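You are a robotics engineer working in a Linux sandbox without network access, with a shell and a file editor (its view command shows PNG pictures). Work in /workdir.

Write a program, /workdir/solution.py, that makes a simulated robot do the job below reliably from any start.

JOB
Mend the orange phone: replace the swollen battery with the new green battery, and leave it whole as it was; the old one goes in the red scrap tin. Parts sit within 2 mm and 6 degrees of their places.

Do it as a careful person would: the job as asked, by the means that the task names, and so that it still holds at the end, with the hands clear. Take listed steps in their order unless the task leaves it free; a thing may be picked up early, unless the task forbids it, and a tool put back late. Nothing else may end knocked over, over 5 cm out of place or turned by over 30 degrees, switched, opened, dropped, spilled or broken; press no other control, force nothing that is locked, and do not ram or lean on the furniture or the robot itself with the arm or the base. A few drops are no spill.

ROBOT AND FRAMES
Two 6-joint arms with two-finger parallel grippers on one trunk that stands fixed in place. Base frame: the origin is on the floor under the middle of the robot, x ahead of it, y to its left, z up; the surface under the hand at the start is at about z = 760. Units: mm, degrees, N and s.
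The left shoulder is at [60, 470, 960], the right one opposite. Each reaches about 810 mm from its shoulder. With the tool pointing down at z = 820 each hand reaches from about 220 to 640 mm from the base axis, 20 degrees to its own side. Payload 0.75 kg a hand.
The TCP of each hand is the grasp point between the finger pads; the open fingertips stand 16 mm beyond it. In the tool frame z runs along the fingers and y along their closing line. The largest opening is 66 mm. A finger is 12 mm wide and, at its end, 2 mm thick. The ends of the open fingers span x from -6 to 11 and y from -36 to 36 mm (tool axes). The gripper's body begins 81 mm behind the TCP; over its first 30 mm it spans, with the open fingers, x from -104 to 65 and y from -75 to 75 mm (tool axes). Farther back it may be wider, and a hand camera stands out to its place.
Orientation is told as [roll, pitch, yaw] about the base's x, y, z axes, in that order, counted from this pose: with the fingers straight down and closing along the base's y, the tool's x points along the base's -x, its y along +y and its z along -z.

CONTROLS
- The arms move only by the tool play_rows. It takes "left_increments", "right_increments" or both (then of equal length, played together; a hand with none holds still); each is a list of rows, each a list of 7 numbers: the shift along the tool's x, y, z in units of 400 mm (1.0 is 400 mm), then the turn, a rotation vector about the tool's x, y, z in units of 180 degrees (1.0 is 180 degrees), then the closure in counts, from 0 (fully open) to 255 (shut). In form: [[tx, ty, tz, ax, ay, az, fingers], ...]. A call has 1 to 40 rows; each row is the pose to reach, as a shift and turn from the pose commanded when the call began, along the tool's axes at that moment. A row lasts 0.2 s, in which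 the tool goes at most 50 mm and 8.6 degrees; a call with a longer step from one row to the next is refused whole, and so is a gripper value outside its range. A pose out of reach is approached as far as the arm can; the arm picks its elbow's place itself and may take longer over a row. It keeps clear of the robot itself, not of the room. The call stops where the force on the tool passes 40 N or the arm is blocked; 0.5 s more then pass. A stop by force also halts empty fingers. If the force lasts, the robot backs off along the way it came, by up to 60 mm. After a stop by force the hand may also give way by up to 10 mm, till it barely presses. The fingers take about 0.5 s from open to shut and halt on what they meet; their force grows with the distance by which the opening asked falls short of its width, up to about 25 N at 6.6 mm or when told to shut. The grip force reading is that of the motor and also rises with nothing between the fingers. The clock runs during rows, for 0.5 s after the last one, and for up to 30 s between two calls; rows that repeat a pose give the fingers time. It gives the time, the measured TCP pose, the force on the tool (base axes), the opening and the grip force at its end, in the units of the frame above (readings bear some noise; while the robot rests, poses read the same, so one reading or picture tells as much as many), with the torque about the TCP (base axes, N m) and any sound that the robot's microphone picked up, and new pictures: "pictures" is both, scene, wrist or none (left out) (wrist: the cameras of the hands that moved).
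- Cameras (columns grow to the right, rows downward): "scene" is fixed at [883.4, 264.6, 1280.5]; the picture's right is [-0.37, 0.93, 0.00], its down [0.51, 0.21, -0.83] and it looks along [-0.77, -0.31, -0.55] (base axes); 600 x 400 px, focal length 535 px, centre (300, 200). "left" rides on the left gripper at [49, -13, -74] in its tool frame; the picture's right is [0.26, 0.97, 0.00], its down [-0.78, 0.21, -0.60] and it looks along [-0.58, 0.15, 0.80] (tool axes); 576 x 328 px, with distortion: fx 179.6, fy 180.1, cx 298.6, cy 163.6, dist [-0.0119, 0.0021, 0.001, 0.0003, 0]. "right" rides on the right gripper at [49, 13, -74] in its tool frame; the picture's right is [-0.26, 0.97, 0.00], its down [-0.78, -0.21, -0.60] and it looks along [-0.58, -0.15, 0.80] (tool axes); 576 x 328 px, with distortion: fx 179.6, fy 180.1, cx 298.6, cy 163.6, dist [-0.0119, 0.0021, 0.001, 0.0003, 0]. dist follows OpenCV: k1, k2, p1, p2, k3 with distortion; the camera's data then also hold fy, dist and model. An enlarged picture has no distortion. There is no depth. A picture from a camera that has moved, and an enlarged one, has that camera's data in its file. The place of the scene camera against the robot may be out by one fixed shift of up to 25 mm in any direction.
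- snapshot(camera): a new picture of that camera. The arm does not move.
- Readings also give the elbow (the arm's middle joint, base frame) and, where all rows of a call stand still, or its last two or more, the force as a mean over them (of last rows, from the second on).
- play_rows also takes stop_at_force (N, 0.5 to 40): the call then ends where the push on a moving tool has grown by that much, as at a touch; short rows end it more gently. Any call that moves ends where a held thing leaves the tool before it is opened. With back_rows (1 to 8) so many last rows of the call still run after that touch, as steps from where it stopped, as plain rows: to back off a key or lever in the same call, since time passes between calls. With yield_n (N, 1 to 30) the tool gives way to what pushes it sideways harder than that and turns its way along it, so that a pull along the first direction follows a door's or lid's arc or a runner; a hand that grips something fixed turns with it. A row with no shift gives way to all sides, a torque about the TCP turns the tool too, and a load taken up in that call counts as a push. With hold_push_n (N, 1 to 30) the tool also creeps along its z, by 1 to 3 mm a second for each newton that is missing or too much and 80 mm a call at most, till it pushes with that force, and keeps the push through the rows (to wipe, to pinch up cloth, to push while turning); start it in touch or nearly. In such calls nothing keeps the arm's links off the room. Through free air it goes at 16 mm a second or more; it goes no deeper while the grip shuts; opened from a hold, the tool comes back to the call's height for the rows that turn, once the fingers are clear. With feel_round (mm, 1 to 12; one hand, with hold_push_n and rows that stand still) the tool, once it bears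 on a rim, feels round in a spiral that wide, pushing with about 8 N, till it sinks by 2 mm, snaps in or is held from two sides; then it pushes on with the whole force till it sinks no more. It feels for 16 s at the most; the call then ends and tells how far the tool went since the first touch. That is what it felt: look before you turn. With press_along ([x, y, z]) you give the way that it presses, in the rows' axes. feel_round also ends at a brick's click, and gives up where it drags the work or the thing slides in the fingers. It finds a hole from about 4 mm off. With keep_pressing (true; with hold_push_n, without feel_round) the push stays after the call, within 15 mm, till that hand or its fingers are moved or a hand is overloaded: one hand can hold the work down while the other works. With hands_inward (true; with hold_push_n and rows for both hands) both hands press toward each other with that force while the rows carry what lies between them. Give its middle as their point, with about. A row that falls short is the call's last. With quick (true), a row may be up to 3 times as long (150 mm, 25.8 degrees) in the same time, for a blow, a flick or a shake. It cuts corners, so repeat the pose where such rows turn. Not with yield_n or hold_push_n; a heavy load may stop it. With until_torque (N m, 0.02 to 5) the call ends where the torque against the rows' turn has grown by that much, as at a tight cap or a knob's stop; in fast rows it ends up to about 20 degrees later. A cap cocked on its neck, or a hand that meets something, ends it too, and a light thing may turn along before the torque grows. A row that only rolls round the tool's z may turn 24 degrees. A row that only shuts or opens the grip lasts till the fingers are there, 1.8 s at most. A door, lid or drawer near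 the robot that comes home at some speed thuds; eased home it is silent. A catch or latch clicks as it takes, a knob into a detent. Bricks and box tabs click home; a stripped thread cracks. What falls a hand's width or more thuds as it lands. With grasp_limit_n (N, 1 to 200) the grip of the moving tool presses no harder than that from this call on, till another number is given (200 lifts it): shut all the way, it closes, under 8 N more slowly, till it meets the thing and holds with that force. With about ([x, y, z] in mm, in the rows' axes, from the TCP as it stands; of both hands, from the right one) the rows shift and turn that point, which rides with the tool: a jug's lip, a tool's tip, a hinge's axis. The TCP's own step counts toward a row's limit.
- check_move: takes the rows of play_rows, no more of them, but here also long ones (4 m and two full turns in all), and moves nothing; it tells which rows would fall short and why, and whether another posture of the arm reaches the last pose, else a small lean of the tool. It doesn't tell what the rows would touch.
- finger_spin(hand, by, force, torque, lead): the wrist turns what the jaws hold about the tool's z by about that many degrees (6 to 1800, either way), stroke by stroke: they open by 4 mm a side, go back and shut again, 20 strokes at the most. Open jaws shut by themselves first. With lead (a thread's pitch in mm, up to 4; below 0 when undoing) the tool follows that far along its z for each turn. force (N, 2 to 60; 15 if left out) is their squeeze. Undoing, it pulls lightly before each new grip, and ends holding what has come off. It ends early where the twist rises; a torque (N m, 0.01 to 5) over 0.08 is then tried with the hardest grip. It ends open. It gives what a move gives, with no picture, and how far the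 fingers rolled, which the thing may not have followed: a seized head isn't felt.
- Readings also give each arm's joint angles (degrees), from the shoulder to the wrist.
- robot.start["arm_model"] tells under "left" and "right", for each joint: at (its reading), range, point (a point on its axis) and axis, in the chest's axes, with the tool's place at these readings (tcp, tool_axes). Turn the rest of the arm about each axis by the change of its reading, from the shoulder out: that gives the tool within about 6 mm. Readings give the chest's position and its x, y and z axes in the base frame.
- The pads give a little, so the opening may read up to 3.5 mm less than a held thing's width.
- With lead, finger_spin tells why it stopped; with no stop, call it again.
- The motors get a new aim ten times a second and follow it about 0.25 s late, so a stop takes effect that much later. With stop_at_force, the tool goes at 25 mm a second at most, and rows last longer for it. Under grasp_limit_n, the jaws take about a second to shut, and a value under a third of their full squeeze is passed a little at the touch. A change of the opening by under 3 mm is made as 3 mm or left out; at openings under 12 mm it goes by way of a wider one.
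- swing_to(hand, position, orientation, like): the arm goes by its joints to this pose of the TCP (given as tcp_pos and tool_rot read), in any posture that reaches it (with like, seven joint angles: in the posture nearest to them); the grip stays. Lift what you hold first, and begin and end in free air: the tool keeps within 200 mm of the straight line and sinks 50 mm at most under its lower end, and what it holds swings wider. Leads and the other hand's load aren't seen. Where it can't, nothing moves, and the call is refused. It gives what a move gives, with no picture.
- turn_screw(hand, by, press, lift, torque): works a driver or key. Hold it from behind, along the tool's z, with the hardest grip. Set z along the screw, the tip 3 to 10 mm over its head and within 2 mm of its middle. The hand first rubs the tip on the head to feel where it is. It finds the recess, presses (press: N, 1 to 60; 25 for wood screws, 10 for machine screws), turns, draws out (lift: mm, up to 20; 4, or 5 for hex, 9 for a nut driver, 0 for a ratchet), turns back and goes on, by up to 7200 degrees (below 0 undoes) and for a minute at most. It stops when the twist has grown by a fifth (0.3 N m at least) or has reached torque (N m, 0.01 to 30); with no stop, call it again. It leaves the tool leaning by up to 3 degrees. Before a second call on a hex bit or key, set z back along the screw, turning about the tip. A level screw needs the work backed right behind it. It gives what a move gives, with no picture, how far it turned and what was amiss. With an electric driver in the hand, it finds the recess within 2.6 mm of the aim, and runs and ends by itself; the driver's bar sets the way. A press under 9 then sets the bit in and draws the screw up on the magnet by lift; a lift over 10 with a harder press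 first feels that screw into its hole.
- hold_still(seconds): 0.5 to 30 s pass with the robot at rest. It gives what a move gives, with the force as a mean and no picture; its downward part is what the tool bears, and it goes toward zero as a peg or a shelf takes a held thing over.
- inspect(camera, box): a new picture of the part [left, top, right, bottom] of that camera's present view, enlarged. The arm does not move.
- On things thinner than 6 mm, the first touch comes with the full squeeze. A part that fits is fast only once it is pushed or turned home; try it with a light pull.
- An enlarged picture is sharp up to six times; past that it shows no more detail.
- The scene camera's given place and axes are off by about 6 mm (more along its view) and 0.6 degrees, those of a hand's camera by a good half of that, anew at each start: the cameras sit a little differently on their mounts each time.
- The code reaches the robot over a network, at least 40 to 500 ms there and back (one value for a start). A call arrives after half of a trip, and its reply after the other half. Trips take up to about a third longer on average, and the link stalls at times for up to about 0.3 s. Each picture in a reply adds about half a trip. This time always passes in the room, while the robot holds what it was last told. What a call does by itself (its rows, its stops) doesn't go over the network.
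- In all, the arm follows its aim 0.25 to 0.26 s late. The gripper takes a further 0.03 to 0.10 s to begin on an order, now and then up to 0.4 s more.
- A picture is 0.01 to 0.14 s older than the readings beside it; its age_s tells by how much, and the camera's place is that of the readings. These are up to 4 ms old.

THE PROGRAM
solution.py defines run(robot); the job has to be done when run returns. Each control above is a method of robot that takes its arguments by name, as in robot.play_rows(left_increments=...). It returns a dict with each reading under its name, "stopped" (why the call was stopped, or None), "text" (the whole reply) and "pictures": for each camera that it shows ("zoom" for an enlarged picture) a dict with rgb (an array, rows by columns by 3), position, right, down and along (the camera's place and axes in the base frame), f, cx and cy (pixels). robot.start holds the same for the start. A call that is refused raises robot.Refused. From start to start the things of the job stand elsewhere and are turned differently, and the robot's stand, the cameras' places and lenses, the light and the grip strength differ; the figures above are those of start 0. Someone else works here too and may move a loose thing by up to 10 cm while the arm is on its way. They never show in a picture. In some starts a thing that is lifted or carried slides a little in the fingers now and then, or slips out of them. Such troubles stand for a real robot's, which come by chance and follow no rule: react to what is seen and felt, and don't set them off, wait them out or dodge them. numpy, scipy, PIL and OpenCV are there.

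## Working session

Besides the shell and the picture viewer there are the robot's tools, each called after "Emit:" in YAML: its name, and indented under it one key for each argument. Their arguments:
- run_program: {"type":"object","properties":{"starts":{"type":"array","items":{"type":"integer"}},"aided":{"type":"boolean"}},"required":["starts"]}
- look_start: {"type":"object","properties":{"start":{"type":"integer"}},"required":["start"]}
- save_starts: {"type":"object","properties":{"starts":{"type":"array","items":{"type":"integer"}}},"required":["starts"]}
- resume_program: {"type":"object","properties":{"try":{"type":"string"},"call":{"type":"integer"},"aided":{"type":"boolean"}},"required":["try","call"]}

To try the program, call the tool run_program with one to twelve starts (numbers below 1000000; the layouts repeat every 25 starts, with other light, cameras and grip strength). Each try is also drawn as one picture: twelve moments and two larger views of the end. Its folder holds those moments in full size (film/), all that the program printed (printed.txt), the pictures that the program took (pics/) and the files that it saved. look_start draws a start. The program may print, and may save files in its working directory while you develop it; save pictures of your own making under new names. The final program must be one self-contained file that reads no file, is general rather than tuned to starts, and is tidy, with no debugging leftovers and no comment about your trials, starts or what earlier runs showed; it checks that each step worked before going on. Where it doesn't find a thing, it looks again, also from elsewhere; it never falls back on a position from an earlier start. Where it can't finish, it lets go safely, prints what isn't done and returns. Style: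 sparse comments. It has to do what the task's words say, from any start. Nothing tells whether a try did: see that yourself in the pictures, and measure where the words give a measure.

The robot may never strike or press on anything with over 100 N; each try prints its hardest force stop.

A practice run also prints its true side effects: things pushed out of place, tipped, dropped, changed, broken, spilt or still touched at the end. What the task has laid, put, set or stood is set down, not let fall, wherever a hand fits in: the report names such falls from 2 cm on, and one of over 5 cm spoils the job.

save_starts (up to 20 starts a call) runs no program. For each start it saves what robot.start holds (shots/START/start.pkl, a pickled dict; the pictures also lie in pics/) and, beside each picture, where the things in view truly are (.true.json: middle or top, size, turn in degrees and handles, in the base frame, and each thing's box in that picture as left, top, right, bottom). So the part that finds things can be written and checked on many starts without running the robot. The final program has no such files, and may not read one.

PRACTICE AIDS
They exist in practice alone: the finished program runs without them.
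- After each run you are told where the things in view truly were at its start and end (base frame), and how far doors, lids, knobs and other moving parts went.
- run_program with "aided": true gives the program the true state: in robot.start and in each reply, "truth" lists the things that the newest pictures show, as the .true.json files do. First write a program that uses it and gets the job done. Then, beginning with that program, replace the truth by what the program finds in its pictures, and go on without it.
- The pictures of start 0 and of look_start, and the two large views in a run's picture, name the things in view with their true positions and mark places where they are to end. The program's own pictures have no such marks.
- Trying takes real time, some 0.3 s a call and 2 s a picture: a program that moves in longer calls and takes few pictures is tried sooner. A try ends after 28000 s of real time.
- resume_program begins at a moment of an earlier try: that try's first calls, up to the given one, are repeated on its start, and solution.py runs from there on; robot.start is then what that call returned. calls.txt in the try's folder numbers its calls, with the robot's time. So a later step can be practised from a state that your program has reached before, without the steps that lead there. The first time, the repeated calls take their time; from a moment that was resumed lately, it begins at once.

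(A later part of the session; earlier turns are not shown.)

Emit:
run_program:
  starts: [10,11,15,17,18,19,21,22,24]
  aided: true

```text
start 10: the program ran to its end; ended at 344 s after 295 calls; force stops 0; side effects: none; picture: runs/043_start10/film.png
truly, at the start (base frame, mm): orange phone middle [422.0, 70.0, 767.0], turned -136.0 degrees; new green battery middle [393.0, -68.0, 779.0], turned -70.0 degrees; orange battery door middle [411.0, 81.0, 772.0], turned -136.0 degrees; red scrap tin top [433.0, 219.0, 764.0], turned -81.0 degrees; battery rest middle [393.0, -68.0, 768.0], turned -70.0 degrees; red scrap tin middle [433.0, 219.0, 771.0], turned -81.0 degrees; flat screwdriver middle [612.0, -74.0, 765.0], turned 4.0 degrees; star screwdriver middle [612.0, -102.0, 765.0], turned 1.0 degrees; cross-head screwdriver middle [612.0, -130.0, 765.0], turned -2.0 degrees; plastic pry tool middle [610.0, -35.0, 762.0], turned 2.0 degrees; scrap circuit board middle [607.0, 267.0, 765.0], turned -87.0 degrees; scrap tray middle [610.0, 210.0, 775.0], turned -87.0 degrees; scrap circuit board middle [610.0, 211.0, 765.0], turned -87.0 degrees; cleaning brush middle [620.0, -195.0, 768.0], turned 0.0 degrees; small steel dish middle [650.0, -275.0, 774.0], turned -90.0 degrees
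truly, at the end (base frame, mm): orange phone middle [422.0, 68.0, 767.0], turned -137.0 degrees; orange battery door middle [412.0, 80.0, 772.0], turned -136.0 degrees; swollen battery middle [439.0, 219.0, 767.0], turned 100.0 degrees; red scrap tin top [433.0, 219.0, 764.0], turned -81.0 degrees; red scrap tin middle [433.0, 219.0, 771.0], turned -81.0 degrees; battery rest middle [393.0, -68.0, 768.0], turned -70.0 degrees; scrap circuit board middle [607.0, 267.0, 765.0], turned -87.0 degrees; scrap tray middle [610.0, 210.0, 775.0], turned -87.0 degrees; scrap circuit board middle [610.0, 211.0, 765.0], turned -87.0 degrees; cleaning brush middle [620.0, -195.0, 768.0], turned 0.0 degrees; cross-head screwdriver middle [612.0, -130.0, 765.0], turned -2.0 degrees; scrap circuit board middle [613.0, 155.0, 765.0], turned -87.0 degrees; black test lead plug middle [595.0, -474.0, 797.0], turned -90.0 degrees; star screwdriver middle [612.0, -102.0, 765.0], turned 1.0 degrees; small steel dish middle [650.0, -275.0, 774.0], turned -90.0 degrees; red test lead plug middle [595.0, -506.0, 797.0], turned -90.0 degrees
truly, parts that move: multimeter dial turns from 0 (shut) to 100 (open) degrees: 0 at the start, 0 to 0 on the way, 0 at the end; kitchen scale tare button slides from 0 (shut) to 2 (open) mm: -0 at the start, -0 to -0 on the way, -0 at the end
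Done.

start 11: the program ran to its end; ended at 414 s after 281 calls; force stops 0; side effects: none; picture: runs/043_start11/film.png
truly, at the start (base frame, mm): orange phone middle [343.0, 28.0, 767.0], turned -81.0 degrees; new green battery middle [438.0, -91.0, 779.0], turned -102.0 degrees; orange battery door middle [328.0, 25.0, 772.0], turned -81.0 degrees; red scrap tin top [387.0, 179.0, 764.0], turned -176.0 degrees; red scrap tin middle [387.0, 179.0, 771.0], turned -176.0 degrees; battery rest middle [438.0, -91.0, 768.0], turned -102.0 degrees; scrap tray middle [610.0, 210.0, 775.0], turned -87.0 degrees; scrap circuit board middle [610.0, 211.0, 765.0], turned -87.0 degrees; scrap circuit board middle [613.0, 155.0, 765.0], turned -87.0 degrees; scrap circuit board middle [607.0, 267.0, 765.0], turned -87.0 degrees; star screwdriver middle [612.0, -102.0, 765.0], turned 1.0 degrees; cross-head screwdriver middle [612.0, -130.0, 765.0], turned -2.0 degrees; flat screwdriver middle [612.0, -74.0, 765.0], turned 4.0 degrees; plastic pry tool middle [610.0, -35.0, 762.0], turned 2.0 degrees; cleaning brush middle [620.0, -195.0, 768.0], turned 0.0 degrees; kitchen scale tare button middle [764.0, 145.0, 779.0], slid to -0.0 (shut 0.0, open 2.0)
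truly, at the end (base frame, mm): orange phone middle [345.0, 28.0, 767.0], turned -81.0 degrees; orange battery door middle [330.0, 26.0, 772.0], turned -82.0 degrees; swollen battery middle [385.0, 177.0, 767.0], turned 94.0 degrees; red scrap tin top [387.0, 179.0, 764.0], turned -176.0 degrees; red scrap tin middle [387.0, 179.0, 771.0], turned -176.0 degrees; battery rest middle [438.0, -91.0, 768.0], turned -102.0 degrees; cleaning brush middle [620.0, -195.0, 768.0], turned 0.0 degrees; cross-head screwdriver middle [612.0, -130.0, 765.0], turned -2.0 degrees; star screwdriver middle [612.0, -102.0, 765.0], turned 1.0 degrees; flat screwdriver middle [612.0, -74.0, 765.0], turned 4.0 degrees; small steel dish middle [650.0, -275.0, 774.0], turned -90.0 degrees; scrap circuit board middle [607.0, 267.0, 765.0], turned -87.0 degrees; scrap tray middle [610.0, 210.0, 775.0], turned -87.0 degrees; scrap circuit board middle [610.0, 211.0, 765.0], turned -87.0 degrees; lid middle [780.0, -275.0, 878.0], turned -90.0 degrees; plastic pry tool middle [610.0, -35.0, 762.0], turned 2.0 degrees
truly, parts that move: kitchen scale tare button slides from 0 (shut) to 2 (open) mm: -0 at the start, -0 to -0 on the way, -0 at the end
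Done.

start 15: the program ran to its end; ended at 408 s after 315 calls; force stops 0; side effects: none; picture: runs/043_start15/film.png
truly, at the start (base frame, mm): orange phone middle [348.0, 165.0, 767.0], turned -75.0 degrees; new green battery middle [305.0, 15.0, 779.0], turned -112.0 degrees; orange battery door middle [334.0, 161.0, 772.0], turned -75.0 degrees; red scrap tin top [388.0, 311.0, 764.0], turned -89.0 degrees; battery rest middle [305.0, 15.0, 768.0], turned -112.0 degrees; red scrap tin middle [388.0, 311.0, 771.0], turned -89.0 degrees; scrap circuit board middle [557.0, 317.0, 765.0], turned -87.0 degrees; scrap tray middle [560.0, 260.0, 775.0], turned -87.0 degrees; scrap circuit board middle [560.0, 261.0, 765.0], turned -87.0 degrees; flat screwdriver middle [562.0, -24.0, 765.0], turned 4.0 degrees; star screwdriver middle [562.0, -52.0, 765.0], turned 1.0 degrees; scrap circuit board middle [563.0, 205.0, 765.0], turned -87.0 degrees; cross-head screwdriver middle [562.0, -80.0, 765.0], turned -2.0 degrees; plastic pry tool middle [560.0, 15.0, 762.0], turned 2.0 degrees; cleaning brush middle [570.0, -145.0, 768.0], turned 0.0 degrees
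truly, at the end (base frame, mm): orange phone middle [350.0, 165.0, 767.0], turned -74.0 degrees; orange battery door middle [335.0, 161.0, 772.0], turned -75.0 degrees; swollen battery middle [392.0, 310.0, 767.0], turned 91.0 degrees; red scrap tin top [388.0, 311.0, 764.0], turned -89.0 degrees; red scrap tin middle [388.0, 311.0, 771.0], turned -89.0 degrees; scrap tray middle [560.0, 260.0, 775.0], turned -87.0 degrees; scrap circuit board middle [557.0, 317.0, 765.0], turned -87.0 degrees; scrap circuit board middle [560.0, 261.0, 765.0], turned -87.0 degrees; scrap circuit board middle [563.0, 205.0, 765.0], turned -87.0 degrees; black test lead plug middle [545.0, -424.0, 797.0], turned -90.0 degrees; red test lead plug middle [545.0, -456.0, 797.0], turned -90.0 degrees; battery rest middle [305.0, 15.0, 768.0], turned -112.0 degrees; cleaning brush middle [570.0, -145.0, 768.0], turned 0.0 degrees; small steel dish middle [600.0, -225.0, 774.0], turned -90.0 degrees; black test lead middle [610.0, -332.0, 765.0]; cross-head screwdriver middle [562.0, -80.0, 765.0], turned -2.0 degrees
truly, parts that move: kitchen scale tare button slides from 0 (shut) to 2 (open) mm: -0 at the start, -0 to -0 on the way, -0 at the end
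Done.

start 17: the program ran to its end; ended at 346 s after 281 calls; force stops 0; side effects: none; picture: runs/043_start17/film.png
truly, at the start (base frame, mm): orange phone middle [372.0, 79.0, 767.0], turned -100.0 degrees; new green battery middle [433.0, -54.0, 779.0], turned -62.0 degrees; orange battery door middle [357.0, 82.0, 772.0], turned -100.0 degrees; red scrap tin top [379.0, 195.0, 764.0], turned -78.0 degrees; battery rest middle [433.0, -54.0, 768.0], turned -62.0 degrees; red scrap tin middle [379.0, 195.0, 771.0], turned -78.0 degrees; flat screwdriver middle [612.0, -74.0, 765.0], turned 4.0 degrees; star screwdriver middle [612.0, -102.0, 765.0], turned 1.0 degrees; cross-head screwdriver middle [612.0, -130.0, 765.0], turned -2.0 degrees; plastic pry tool middle [610.0, -35.0, 762.0], turned 2.0 degrees; scrap circuit board middle [607.0, 267.0, 765.0], turned -87.0 degrees; scrap tray middle [610.0, 210.0, 775.0], turned -87.0 degrees; scrap circuit board middle [610.0, 211.0, 765.0], turned -87.0 degrees; cleaning brush middle [620.0, -195.0, 768.0], turned 0.0 degrees; scrap circuit board middle [613.0, 155.0, 765.0], turned -87.0 degrees; small steel dish middle [650.0, -275.0, 774.0], turned -90.0 degrees
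truly, at the end (base frame, mm): orange phone middle [374.0, 79.0, 767.0], turned -100.0 degrees; orange battery door middle [359.0, 81.0, 772.0], turned -100.0 degrees; swollen battery middle [379.0, 195.0, 767.0], turned 102.0 degrees; red scrap tin top [379.0, 196.0, 764.0], turned -78.0 degrees; red scrap tin middle [379.0, 196.0, 771.0], turned -78.0 degrees; battery rest middle [433.0, -54.0, 768.0], turned -62.0 degrees; scrap circuit board middle [607.0, 267.0, 765.0], turned -87.0 degrees; scrap tray middle [610.0, 210.0, 775.0], turned -87.0 degrees; scrap circuit board middle [610.0, 211.0, 765.0], turned -87.0 degrees; cleaning brush middle [620.0, -195.0, 768.0], turned 0.0 degrees; cross-head screwdriver middle [612.0, -130.0, 765.0], turned -2.0 degrees; black test lead plug middle [595.0, -474.0, 797.0], turned -90.0 degrees; scrap circuit board middle [613.0, 155.0, 765.0], turned -87.0 degrees; star screwdriver middle [612.0, -102.0, 765.0], turned 1.0 degrees; small steel dish middle [650.0, -275.0, 774.0], turned -90.0 degrees; red test lead plug middle [595.0, -506.0, 797.0], turned -90.0 degrees
truly, parts that move: multimeter dial turns from 0 (shut) to 100 (open) degrees: 0 at the start, 0 to 0 on the way, 0 at the end; kitchen scale tare button slides from 0 (shut) to 2 (open) mm: -0 at the start, -0 to -0 on the way, -0 at the end
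Done.

start 18: the program ran to its end; ended at 347 s after 289 calls; force stops 0; side effects: none; picture: runs/043_start18/film.png
truly, at the start (base frame, mm): orange phone middle [418.0, 41.0, 767.0], turned -95.0 degrees; new green battery middle [375.0, -51.0, 779.0], turned -112.0 degrees; orange battery door middle [403.0, 42.0, 772.0], turned -95.0 degrees; red scrap tin top [432.0, 188.0, 764.0], turned 138.0 degrees; red scrap tin middle [432.0, 188.0, 771.0], turned 138.0 degrees; battery rest middle [375.0, -51.0, 768.0], turned -112.0 degrees; scrap tray middle [610.0, 210.0, 775.0], turned -87.0 degrees; scrap circuit board middle [610.0, 211.0, 765.0], turned -87.0 degrees; scrap circuit board middle [607.0, 267.0, 765.0], turned -87.0 degrees; scrap circuit board middle [613.0, 155.0, 765.0], turned -87.0 degrees; flat screwdriver middle [612.0, -74.0, 765.0], turned 4.0 degrees; star screwdriver middle [612.0, -102.0, 765.0], turned 1.0 degrees; cross-head screwdriver middle [612.0, -130.0, 765.0], turned -2.0 degrees; plastic pry tool middle [610.0, -35.0, 762.0], turned 2.0 degrees
truly, at the end (base frame, mm): orange phone middle [418.0, 41.0, 767.0], turned -95.0 degrees; orange battery door middle [403.0, 43.0, 771.0], turned -94.0 degrees; swollen battery middle [431.0, 188.0, 767.0], turned 108.0 degrees; red scrap tin top [432.0, 188.0, 764.0], turned 138.0 degrees; red scrap tin middle [432.0, 188.0, 771.0], turned 138.0 degrees; battery rest middle [375.0, -51.0, 768.0], turned -112.0 degrees; cross-head screwdriver middle [612.0, -130.0, 765.0], turned -2.0 degrees; cleaning brush middle [620.0, -195.0, 768.0], turned 0.0 degrees; star screwdriver middle [612.0, -102.0, 765.0], turned 1.0 degrees; scrap circuit board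 middle [607.0, 267.0, 765.0], turned -87.0 degrees; scrap tray middle [610.0, 210.0, 775.0], turned -87.0 degrees; scrap circuit board middle [610.0, 211.0, 765.0], turned -87.0 degrees; flat screwdriver middle [612.0, -74.0, 765.0], turned 4.0 degrees; scrap circuit board middle [613.0, 155.0, 765.0], turned -87.0 degrees; small steel dish middle [650.0, -275.0, 774.0], turned -90.0 degrees; plastic pry tool middle [610.0, -35.0, 762.0], turned 2.0 degrees
truly, parts that move: kitchen scale tare button slides from 0 (shut) to 2 (open) mm: -0 at the start, -0 to -0 on the way, -0 at the end
Done.

start 19: the program ran to its end; ended at 377 s after 324 calls; force stops 0; side effects: none; picture: runs/043_start19/film.png
truly, at the start (base frame, mm): orange phone middle [437.0, 65.0, 767.0], turned -109.0 degrees; new green battery middle [431.0, -64.0, 779.0], turned -97.0 degrees; orange battery door middle [423.0, 70.0, 772.0], turned -109.0 degrees; red scrap tin top [424.0, 198.0, 764.0], turned -81.0 degrees; battery rest middle [431.0, -64.0, 768.0], turned -97.0 degrees; red scrap tin middle [424.0, 198.0, 771.0], turned -81.0 degrees; flat screwdriver middle [612.0, -74.0, 765.0], turned 4.0 degrees; star screwdriver middle [612.0, -102.0, 765.0], turned 1.0 degrees; cross-head screwdriver middle [612.0, -130.0, 765.0], turned -2.0 degrees; plastic pry tool middle [610.0, -35.0, 762.0], turned 2.0 degrees; scrap circuit board middle [607.0, 267.0, 765.0], turned -87.0 degrees; scrap tray middle [610.0, 210.0, 775.0], turned -87.0 degrees; scrap circuit board middle [610.0, 211.0, 765.0], turned -87.0 degrees; scrap circuit board middle [613.0, 155.0, 765.0], turned -87.0 degrees; cleaning brush middle [620.0, -195.0, 768.0], turned 0.0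 degrees; small steel dish middle [650.0, -275.0, 774.0], turned -90.0 degrees
truly, at the end (base frame, mm): orange phone middle [437.0, 65.0, 767.0], turned -109.0 degrees; orange battery door middle [423.0, 70.0, 772.0], turned -109.0 degrees; swollen battery middle [426.0, 198.0, 767.0], turned 99.0 degrees; red scrap tin top [424.0, 198.0, 764.0], turned -81.0 degrees; red scrap tin middle [424.0, 198.0, 771.0], turned -81.0 degrees; battery rest middle [431.0, -64.0, 768.0], turned -97.0 degrees; scrap tray middle [610.0, 210.0, 775.0], turned -87.0 degrees; scrap circuit board middle [610.0, 211.0, 765.0], turned -87.0 degrees; scrap circuit board middle [607.0, 267.0, 765.0], turned -87.0 degrees; scrap circuit board middle [613.0, 155.0, 765.0], turned -87.0 degrees; cleaning brush middle [620.0, -195.0, 768.0], turned 0.0 degrees; black test lead plug middle [595.0, -474.0, 797.0], turned -90.0 degrees; star screwdriver middle [612.0, -102.0, 765.0], turned 1.0 degrees; small steel dish middle [650.0, -275.0, 774.0], turned -90.0 degrees; flat screwdriver middle [612.0, -74.0, 765.0], turned 4.0 degrees; red test lead plug middle [595.0, -506.0, 797.0], turned -90.0 degrees
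truly, parts that move: kitchen scale tare button slides from 0 (shut) to 2 (open) mm: -0 at the start, -0 to -0 on the way, -0 at the end; multimeter dial turns from 0 (shut) to 100 (open) degrees: 0 at the start, 0 to 0 on the way, 0 at the end
Done.

start 21: the program ran to its end; ended at 472 s after 283 calls; force stops 0; side effects: none; picture: runs/043_start21/film.png
truly, at the start (base frame, mm): orange phone middle [339.0, 82.0, 767.0], turned -77.0 degrees; new green battery middle [319.0, -72.0, 779.0], turned -94.0 degrees; orange battery door middle [324.0, 78.0, 772.0], turned -77.0 degrees; red scrap tin top [461.0, 185.0, 764.0], turned -89.0 degrees; battery rest middle [319.0, -72.0, 768.0], turned -94.0 degrees; red scrap tin middle [461.0, 185.0, 771.0], turned -89.0 degrees; flat screwdriver middle [612.0, -74.0, 765.0], turned 4.0 degrees; star screwdriver middle [612.0, -102.0, 765.0], turned 1.0 degrees; cross-head screwdriver middle [612.0, -130.0, 765.0], turned -2.0 degrees; plastic pry tool middle [610.0, -35.0, 762.0], turned 2.0 degrees; cleaning brush middle [620.0, -195.0, 768.0], turned 0.0 degrees; scrap tray middle [610.0, 210.0, 775.0], turned -87.0 degrees; scrap circuit board middle [610.0, 211.0, 765.0], turned -87.0 degrees; scrap circuit board middle [607.0, 267.0, 765.0], turned -87.0 degrees; scrap circuit board middle [613.0, 155.0, 765.0], turned -87.0 degrees; small steel dish middle [650.0, -275.0, 774.0], turned -90.0 degrees
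truly, at the end (base frame, mm): orange phone middle [337.0, 83.0, 767.0], turned -77.0 degrees; orange battery door middle [322.0, 80.0, 772.0], turned -77.0 degrees; swollen battery middle [464.0, 184.0, 767.0], turned 121.0 degrees; red scrap tin top [461.0, 185.0, 764.0], turned -89.0 degrees; battery rest middle [319.0, -72.0, 768.0], turned -94.0 degrees; red scrap tin middle [461.0, 185.0, 771.0], turned -89.0 degrees; scrap tray middle [610.0, 210.0, 775.0], turned -87.0 degrees; scrap circuit board middle [610.0, 211.0, 765.0], turned -87.0 degrees; scrap circuit board middle [607.0, 267.0, 765.0], turned -87.0 degrees; scrap circuit board middle [613.0, 155.0, 765.0], turned -87.0 degrees; cleaning brush middle [620.0, -195.0, 768.0], turned 0.0 degrees; cross-head screwdriver middle [612.0, -130.0, 765.0], turned -2.0 degrees; black test lead plug middle [595.0, -474.0, 797.0], turned -90.0 degrees; star screwdriver middle [612.0, -102.0, 765.0], turned 1.0 degrees; small steel dish middle [650.0, -275.0, 774.0], turned -90.0 degrees; red test lead plug middle [595.0, -506.0, 797.0], turned -90.0 degrees
truly, parts that move: kitchen scale tare button slides from 0 (shut) to 2 (open) mm: -0 at the start, -0 to -0 on the way, -0 at the end
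Done.

start 22: the program ran to its end; ended at 424 s after 305 calls; force stops 0; side effects: none; picture: runs/043_start22/film.png
truly, at the start (base frame, mm): orange phone middle [314.0, 23.0, 767.0], turned -89.0 degrees; new green battery middle [426.0, -74.0, 779.0], turned -91.0 degrees; orange battery door middle [299.0, 22.0, 772.0], turned -89.0 degrees; red scrap tin top [324.0, 136.0, 764.0], turned 31.0 degrees; battery rest middle [426.0, -74.0, 768.0], turned -91.0 degrees; red scrap tin middle [324.0, 136.0, 771.0], turned 31.0 degrees; cross-head screwdriver middle [562.0, -130.0, 765.0], turned -2.0 degrees; star screwdriver middle [562.0, -102.0, 765.0], turned 1.0 degrees; flat screwdriver middle [562.0, -74.0, 765.0], turned 4.0 degrees; cleaning brush middle [570.0, -195.0, 768.0], turned 0.0 degrees; plastic pry tool middle [560.0, -35.0, 762.0], turned 2.0 degrees; scrap circuit board middle [563.0, 155.0, 765.0], turned -87.0 degrees; scrap tray middle [560.0, 210.0, 775.0], turned -87.0 degrees; scrap circuit board middle [560.0, 211.0, 765.0], turned -87.0 degrees; scrap circuit board middle [557.0, 267.0, 765.0], turned -87.0 degrees; small steel dish middle [600.0, -275.0, 774.0], turned -90.0 degrees
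truly, at the end (base frame, mm): orange phone middle [314.0, 20.0, 767.0], turned -89.0 degrees; orange battery door middle [299.0, 20.0, 772.0], turned -89.0 degrees; swollen battery middle [323.0, 136.0, 767.0], turned 121.0 degrees; red scrap tin top [324.0, 136.0, 764.0], turned 31.0 degrees; red scrap tin middle [324.0, 136.0, 771.0], turned 31.0 degrees; battery rest middle [426.0, -74.0, 768.0], turned -91.0 degrees; scrap tray middle [560.0, 210.0, 775.0], turned -87.0 degrees; scrap circuit board middle [560.0, 211.0, 765.0], turned -87.0 degrees; cleaning brush middle [570.0, -195.0, 768.0], turned 0.0 degrees; scrap circuit board middle [563.0, 155.0, 765.0], turned -87.0 degrees; black test lead plug middle [545.0, -474.0, 797.0], turned -90.0 degrees; small steel dish middle [600.0, -275.0, 774.0], turned -90.0 degrees; flat screwdriver middle [562.0, -74.0, 765.0], turned 4.0 degrees; black test lead middle [610.0, -382.0, 765.0]; multimeter dial middle [598.0, -490.0, 794.0], turned to 0.0 degrees (shut 0.0, open 100.0); plastic pry tool middle [560.0, -35.0, 762.0], turned 2.0 degrees
truly, parts that move: kitchen scale tare button slides from 0 (shut) to 2 (open) mm: -0 at the start, -0 to -0 on the way, -0 at the end; multimeter dial turns from 0 (shut) to 100 (open) degrees: 0 at the start, 0 to 0 on the way, 0 at the end
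Done.

start 24: the program ran to its end; ended at 500 s after 375 calls; force stops 0; side effects: none; picture: runs/043_start24/film.png
truly, at the start (base frame, mm): orange phone middle [350.0, -36.0, 767.0], turned -90.0 degrees; new green battery middle [488.0, 155.0, 779.0], turned -86.0 degrees; orange battery door middle [335.0, -36.0, 772.0], turned -90.0 degrees; red scrap tin top [361.0, 151.0, 764.0], turned -170.0 degrees; red scrap tin middle [361.0, 151.0, 771.0], turned -170.0 degrees; cross-head screwdriver middle [612.0, -30.0, 765.0], turned -2.0 degrees; battery rest middle [488.0, 155.0, 768.0], turned -86.0 degrees; cleaning brush middle [620.0, -95.0, 768.0], turned 0.0 degrees; star screwdriver middle [612.0, -2.0, 765.0], turned 1.0 degrees; flat screwdriver middle [612.0, 26.0, 765.0], turned 4.0 degrees; small steel dish middle [650.0, -175.0, 774.0], turned -90.0 degrees; plastic pry tool middle [610.0, 65.0, 762.0], turned 2.0 degrees
truly, at the end (base frame, mm): orange phone middle [346.0, -44.0, 767.0], turned -90.0 degrees; new green battery middle [336.0, -44.0, 769.0], turned -90.0 degrees; orange battery door middle [331.0, -44.0, 772.0], turned -90.0 degrees; swollen battery middle [362.0, 152.0, 767.0], turned 100.0 degrees; red scrap tin top [361.0, 151.0, 764.0], turned -170.0 degrees; red scrap tin middle [361.0, 151.0, 771.0], turned -170.0 degrees; battery rest middle [488.0, 155.0, 768.0], turned -86.0 degrees; scrap tray middle [610.0, 310.0, 775.0], turned -87.0 degrees; scrap circuit board middle [610.0, 311.0, 765.0], turned -87.0 degrees; scrap circuit board middle [613.0, 255.0, 765.0], turned -87.0 degrees; red test lead plug middle [595.0, -406.0, 797.0], turned -90.0 degrees; plastic pry tool middle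 [610.0, 65.0, 762.0], turned 2.0 degrees; flat screwdriver middle [612.0, 26.0, 765.0], turned 4.0 degrees; multimeter dial middle [648.0, -390.0, 794.0], turned to 0.0 degrees (shut 0.0, open 100.0); cleaning brush middle [620.0, -95.0, 768.0], turned 0.0 degrees; black test lead middle [660.0, -282.0, 765.0]
truly, parts that move: kitchen scale tare button slides from 0 (shut) to 2 (open) mm: -0 at the start, -0 to -0 on the way, -0 at the end; multimeter dial turns from 0 (shut) to 100 (open) degrees: 0 at the start, 0 to 0 on the way, 0 at the end
Trouble: the new battery was not heard to snap in
Done.
```

```bash
cd /workdir; rm -rf src_v043; cp -r src src_v043; grep -h "scrapped\|HEARD" runs/043*/log.txt; sed -n '/== fit the new/,/== refit/p' runs/043_start24/log.txt | cut -c1-190 | tail -75
```

```text
   scrapped -12.46 1.74
   scrapped -25.76 2.59
   scrapped -13.56 2.48
   scrapped -17.33 1.57
   scrapped -12.52 2.07
   scrapped -15.22 1.98
   scrapped -9.4 2.03
   scrapped -26.29 2.13
   scrapped -26.03 2.9
   #184 left zoom phone at [374.7 15.7 761.5 1.9 -5.9 -99.5] tip [-14.4 2.5 17.5 0.2 1.2 -0.2] 0.6
   left settled 4 [0.2 2. 0.9] [-0. -0.2 -0.1] F [1.2 1.4 6.4]
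   #190 left held new at [378.1 26. 771.8 2.2 -5.3 -99.7] tip [-0.1 -0.2 0.3 0. -0.5 -0.2] 0.74
   #190 left zoom phone at [374.4 14. 761.2 1.7 -6. -99.9] tip [-11.5 1.9 12.1 0.5 0.2 -0. ] 0.56
   left lowered 2 [ 0.9 -0.1 6.5 -0.2 -0.4 0.1] F [0.1 2.8 7. ]
   #194 left held new at [ 376.8 24.1 771. 2.2 -5.2 -100.2] tip [-0.2 -0.1 -0.5 0. -1.4 0.2] 0.64
   #194 left zoom phone at [ 373.9 16.1 763.5 1.8 -5.6 -101.1] tip [-7.9 1.5 7.7 0.5 -0.9 1.2] 0.52
   misfit [2.3 1.6 1.7 0.5 0.5 0.9]
   #196 left held new at [ 376.4 25.7 773.6 1.7 -4.9 -100.8] tip [-0.1 -0.1 -0.3 0. -2.1 0.1] 0.78
   #196 left zoom phone at [ 374.3 16. 763.7 1.7 -5.4 -100.9] tip [-9. 0.5 10.4 0. -1.6 0.1] 0.55
   left settled 2 [-0.3 -0.6 -0. ] [0. 0.3 0. ] F [ 3.3 -4.1 -1.1]
   #199 left held new at [ 375.6 27.3 772.8 1.4 -3.9 -100.6] tip [-0. -0.2 0.2 0. -3.6 -0.1] 0.82
   #199 left zoom phone at [ 374.3 16.2 763.5 1.6 -5.3 -100.9] tip [-10.2 -0.7 10.5 -0.2 -2.2 0.2] 0.55
   left lowered 6 [ 0.4 -0.9 4.9 -0.2 -0.2 -0.3] F [ 0.8 -0.7 6.1]
   #207 left held new at [ 376.6 25.5 770.9 1.9 -4.7 -101.2] tip [ 0. -0.2 0.1 0. -4.3 -0.2] 0.78
   #207 left zoom phone at [ 375.3 15.9 763. 1.4 -5.1 -101.6] tip [-8.9 -0.6 8.9 0.5 -3.9 0.3] 0.52
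   misfit [ 1.1 -0.4 2.3 0.5 0.4 0.4]
   press [376.3 25.4 770.7] [ 1.4 -2.9 9.9] 0
   press [376.3 25.5 770.5] [ 0. -1.2 13.5] 0
   press [375.8 26.6 768.1] [ 2.2 -3.8 13.4] 0
   press [375.7 26.6 768. ] [ 1.5 -3.2 17.2] 0
   press [375.8 26.7 767.9] [ 2. -4.2 21.3] 0
   press [375.6 26.8 767.9] [ 0.9 -2.9 22.5] 0
   press [375.6 26.8 767.9] [ 2.8 -4.7 27.2] 0
   #219 left held new at [ 377.4 26.5 769. 1.5 -3.9 -100.4] tip [ 2.9 0.3 46.1 0.1 -4.4 -0.3] 0.68
   #219 left zoom phone at [ 375. 15.4 764. 1.2 -5. -101.3] tip [-7. 0.4 51.9 0.4 -3.3 0.5] 0.61
   misfit [-0.8 0.3 -0.6 0.3 1.1 0.9]
   left settled 1 [-0.6 0.2 0.1] [0.1 0.1 0.2] F [0.6 1. 1.5]
   left lowered 6 [ 1. -1.2 7.3 -0.4 -0.2 -0.1] F [-1.3 1.1 7.7]
   press [379. 29.6 775.1] [-0.2 0.3 11.6] 0
   press [379.1 29.6 775.1] [-0.3 0.6 16. ] 0
   press [379. 29.6 775.1] [ 0.4 -1.1 17.5] 0
   press [378.9 29.6 775. ] [-0. -0.2 21.4] 0
   press [379. 29.5 774.9] [ 1.9 -2.4 27.3] 0
   press [378.9 29.6 774.9] [-0.2 0.3 28.3] 0
   press [378.9 29.5 774.9] [ 1.1 -1.2 30.8] 0
   press [378.8 29.5 774.9] [ 3.1 -4.3 35.2] 0
   #241 left held new at [ 379.1 25.8 768.4 1.5 -3.5 -100.5] tip [-0.7 1.6 55.6 0.1 -4.7 -0.4] 0.69
   #241 left zoom phone at [ 376.8 15. 764.2 1.1 -4.9 -101.3] tip [-10.1 1.4 60.7 0.7 -3.3 0.3] 0.64
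   misfit [-0.7 0.3 -1.4 0.5 1.4 0.7]
Trouble: the new battery was not heard to snap in
   at call 241 [('left', array([380. ,  29.8, 823.8]), 65.9, array([ 0.1, -0.5, -1.6])), ('right', array([ 299.9, -279.1,  964.8]), 65.9, array([ 2.3,  2.1, -0.3]))]
   truth: phone [375, 12, 767] y256 t0 | new [379, 31, 771] y256 t3 | door [466, 39, 762] y258 t0 | old [362, 152, 767] y190 t0
   fetch new battery left [ 0. 0. 2.5 0. 10. 0. ] 0.24
   #245 left wide new at [ 380.3 25.1 768.7 0.3 0.5 -100.6] tip [-0.8 -2.7 45.1 0.4 5.2 -0.6] [[1.07, 1.0], [0.75, 0.49]]
   #246 left zoom new at [ 380.2 25.1 768.8 0.4 0.2 -100.4] tip [-0.6 -2.5 45. 0.3 5.6 -0.7] 0.78
   left settled 0 [1.3 0. 2.5] [ 0.2 -0.1 -0.3] F [-3.2 5.2 0.8]
   #248 left zoom new at [ 378.7 25.2 768.5 0.4 0.5 -100.4] tip [ 1. 1.5 13.9 0.1 9.8 -0.3] 0.83
   left settled 2 [-0.7 -0.7 -0.4] [0.3 0.3 0.1] F [-3. 2.9 1.7]
   #251 left zoom new at [ 378.1 25.2 768.6 0.4 0.9 -100.7] tip [-0.8 -0.1 2.1 -0.3 9.8 0.3] 0.85
   #253 left zoom new at [ 378.8 24.9 768.4 0.5 1.1 -100.8] tip [-0.9 -0.3 2.1 -0.2 9.6 0.4] 0.84
   #255 left held new at [ 379.2 24.3 781.8 -0. 1.3 -100.8] tip [-0.9 -0. 0.2 0. 9.7 0.5] 0.88
   #255 left wide phone at [ 376.3 6.8 762.4 2. -0.4 -100.4] tip [-18.5 0.4 19.8 -2. 11.5 -0.2] [[0.5, 0.68]]
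   #256 left held new at [ 379.2 24.3 781.4 -0. 1.3 -100.8] tip [-0.8 -0. 0.7 -0. 9.7 0.5] 0.83
   #256 left zoom phone at [ 376.5 5.8 760.9 2.6 -0.9 -100.6] tip [-19.2 0.1 21.5 -2.6 12. -0.2] 0.93
   tug [ 1.1 8.6 14.1]
   #259 left held new at [ 360.1 49.6 797. 0.2 0.4 -100.5] tip [-1. -0.2 0.8 -0. 9.5 0.3] 0.91
   #259 left wide phone at [ 379.1 7.1 761.9 0.8 -1.4 -101.2] tip [-38.2 -26.6 37.2 -0.5 11.3 0.9] [[0.5, 0.78]]
   #260 left held new at [ 360.2 49.6 796.5 0.2 -0.2 -100.4] tip [-1. -0.2 1.4 -0. 10.1 0.3] 0.88
   #260 left zoom phone at [ 379.1 7.1 761.9 1.9 -1.2 -101.2] tip [-38.2 -25.8 37.7 -1.7 11.2 0.7] 0.94
   left settled 2 [-0.4 -0.5 -1.3] [ 0. -0. -0.2] F [ 1.1 -2.5 0.2]
   #266 left held new at [ 379.9 18. 776.5 1.9 -0.9 -101.8] tip [-0.9 0. 0.6 -0. 9.9 0.6] 0.77
   #266 left zoom phone at [ 375.5 5.7 761. 2.1 -1.2 -100.8] tip [-13.4 2.7 16.3 -0.2 10.1 -0.4] 0.83
   left settled 8 [-0.1 -0.4 0.8] [0.1 0.1 0.3] F [-3.4 3.3 -0.1]
   #275 left held new at [ 376.8 16. 772. 2. -1. -100.5] tip [-0.9 -0. 0.7 -0. 9.7 0.6] 0.83
   #275 left zoom phone at [ 376.9 7.4 761.3 2.3 -1.2 -101.2] tip [-9. -1.4 11.7 -0.3 10. 1.2] 0.87
   left lowered 5 [-0.3 -0.5 5. -0.1 -0. -0.2] F [-2.7 2.4 6.2]
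   #282 left held new at [ 378.6 16.9 769. 2.3 -0.2 -100.9] tip [-0.8 -0.2 1.3 -0. 8.7 0.2] 0.93
   #282 left zoom phone at [ 377.4 7. 761.1 2.4 -1.2 -101.3] tip [-10.6 -0.6 9.4 -0.1 9.7 0.5] 0.84
   misfit [ 0.2 -0.4 1.6 -0.1 1. 0.4]
   press [378.5 17.8 770.2] [-1.4 1.9 9.1] 0
#284 t378.4 left at [378.6  17.5 769.1] lag [ 2.7 -9.  15.6] F [-2.4  3.  12.2] q [ 58.2  58.5  48.   -7.9  78.7 -40.4] aim [-0.3  0.9  1.5  0.1 -0.5  0.2] open 32.8 ['heard: snap']
   press [378.6 17.5 769.1] [-2.4 3. 12.2] 1
   #289 left zoom phone at [ 382.2 4.6 761.2 2.4 -1.5 -100.2] tip [-6.3 0.6 56.9 0.2 9.8 -0.3] 0.83
== refit the door  (call 290, t 389.5)
```

```bash
cd /workdir && ls && wc -l src/*.py && cat mk.sh
```

```text
__pycache__
dev
log.txt
mk.sh
pics
runs
shots
solution.py
src
src_v037
src_v042
src_v043
start0
  287 src/arm.py
   85 src/bench.py
  122 src/dev.py
   86 src/geo.py
  466 src/job.py
  159 src/plan.py
  292 src/see.py
   66 src/x1.py
   32 src/x2.py
   44 src/x3.py
   33 src/x4.py
   29 src/x5.py
   20 src/x6.py
   45 src/xh.py
 1766 total
cat src/geo.py src/see.py src/arm.py src/bench.py src/plan.py src/dev.py src/job.py $(for a in "$@"; do echo src/$a.py; done) > solution.py
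python3 -m py_compile solution.py
```

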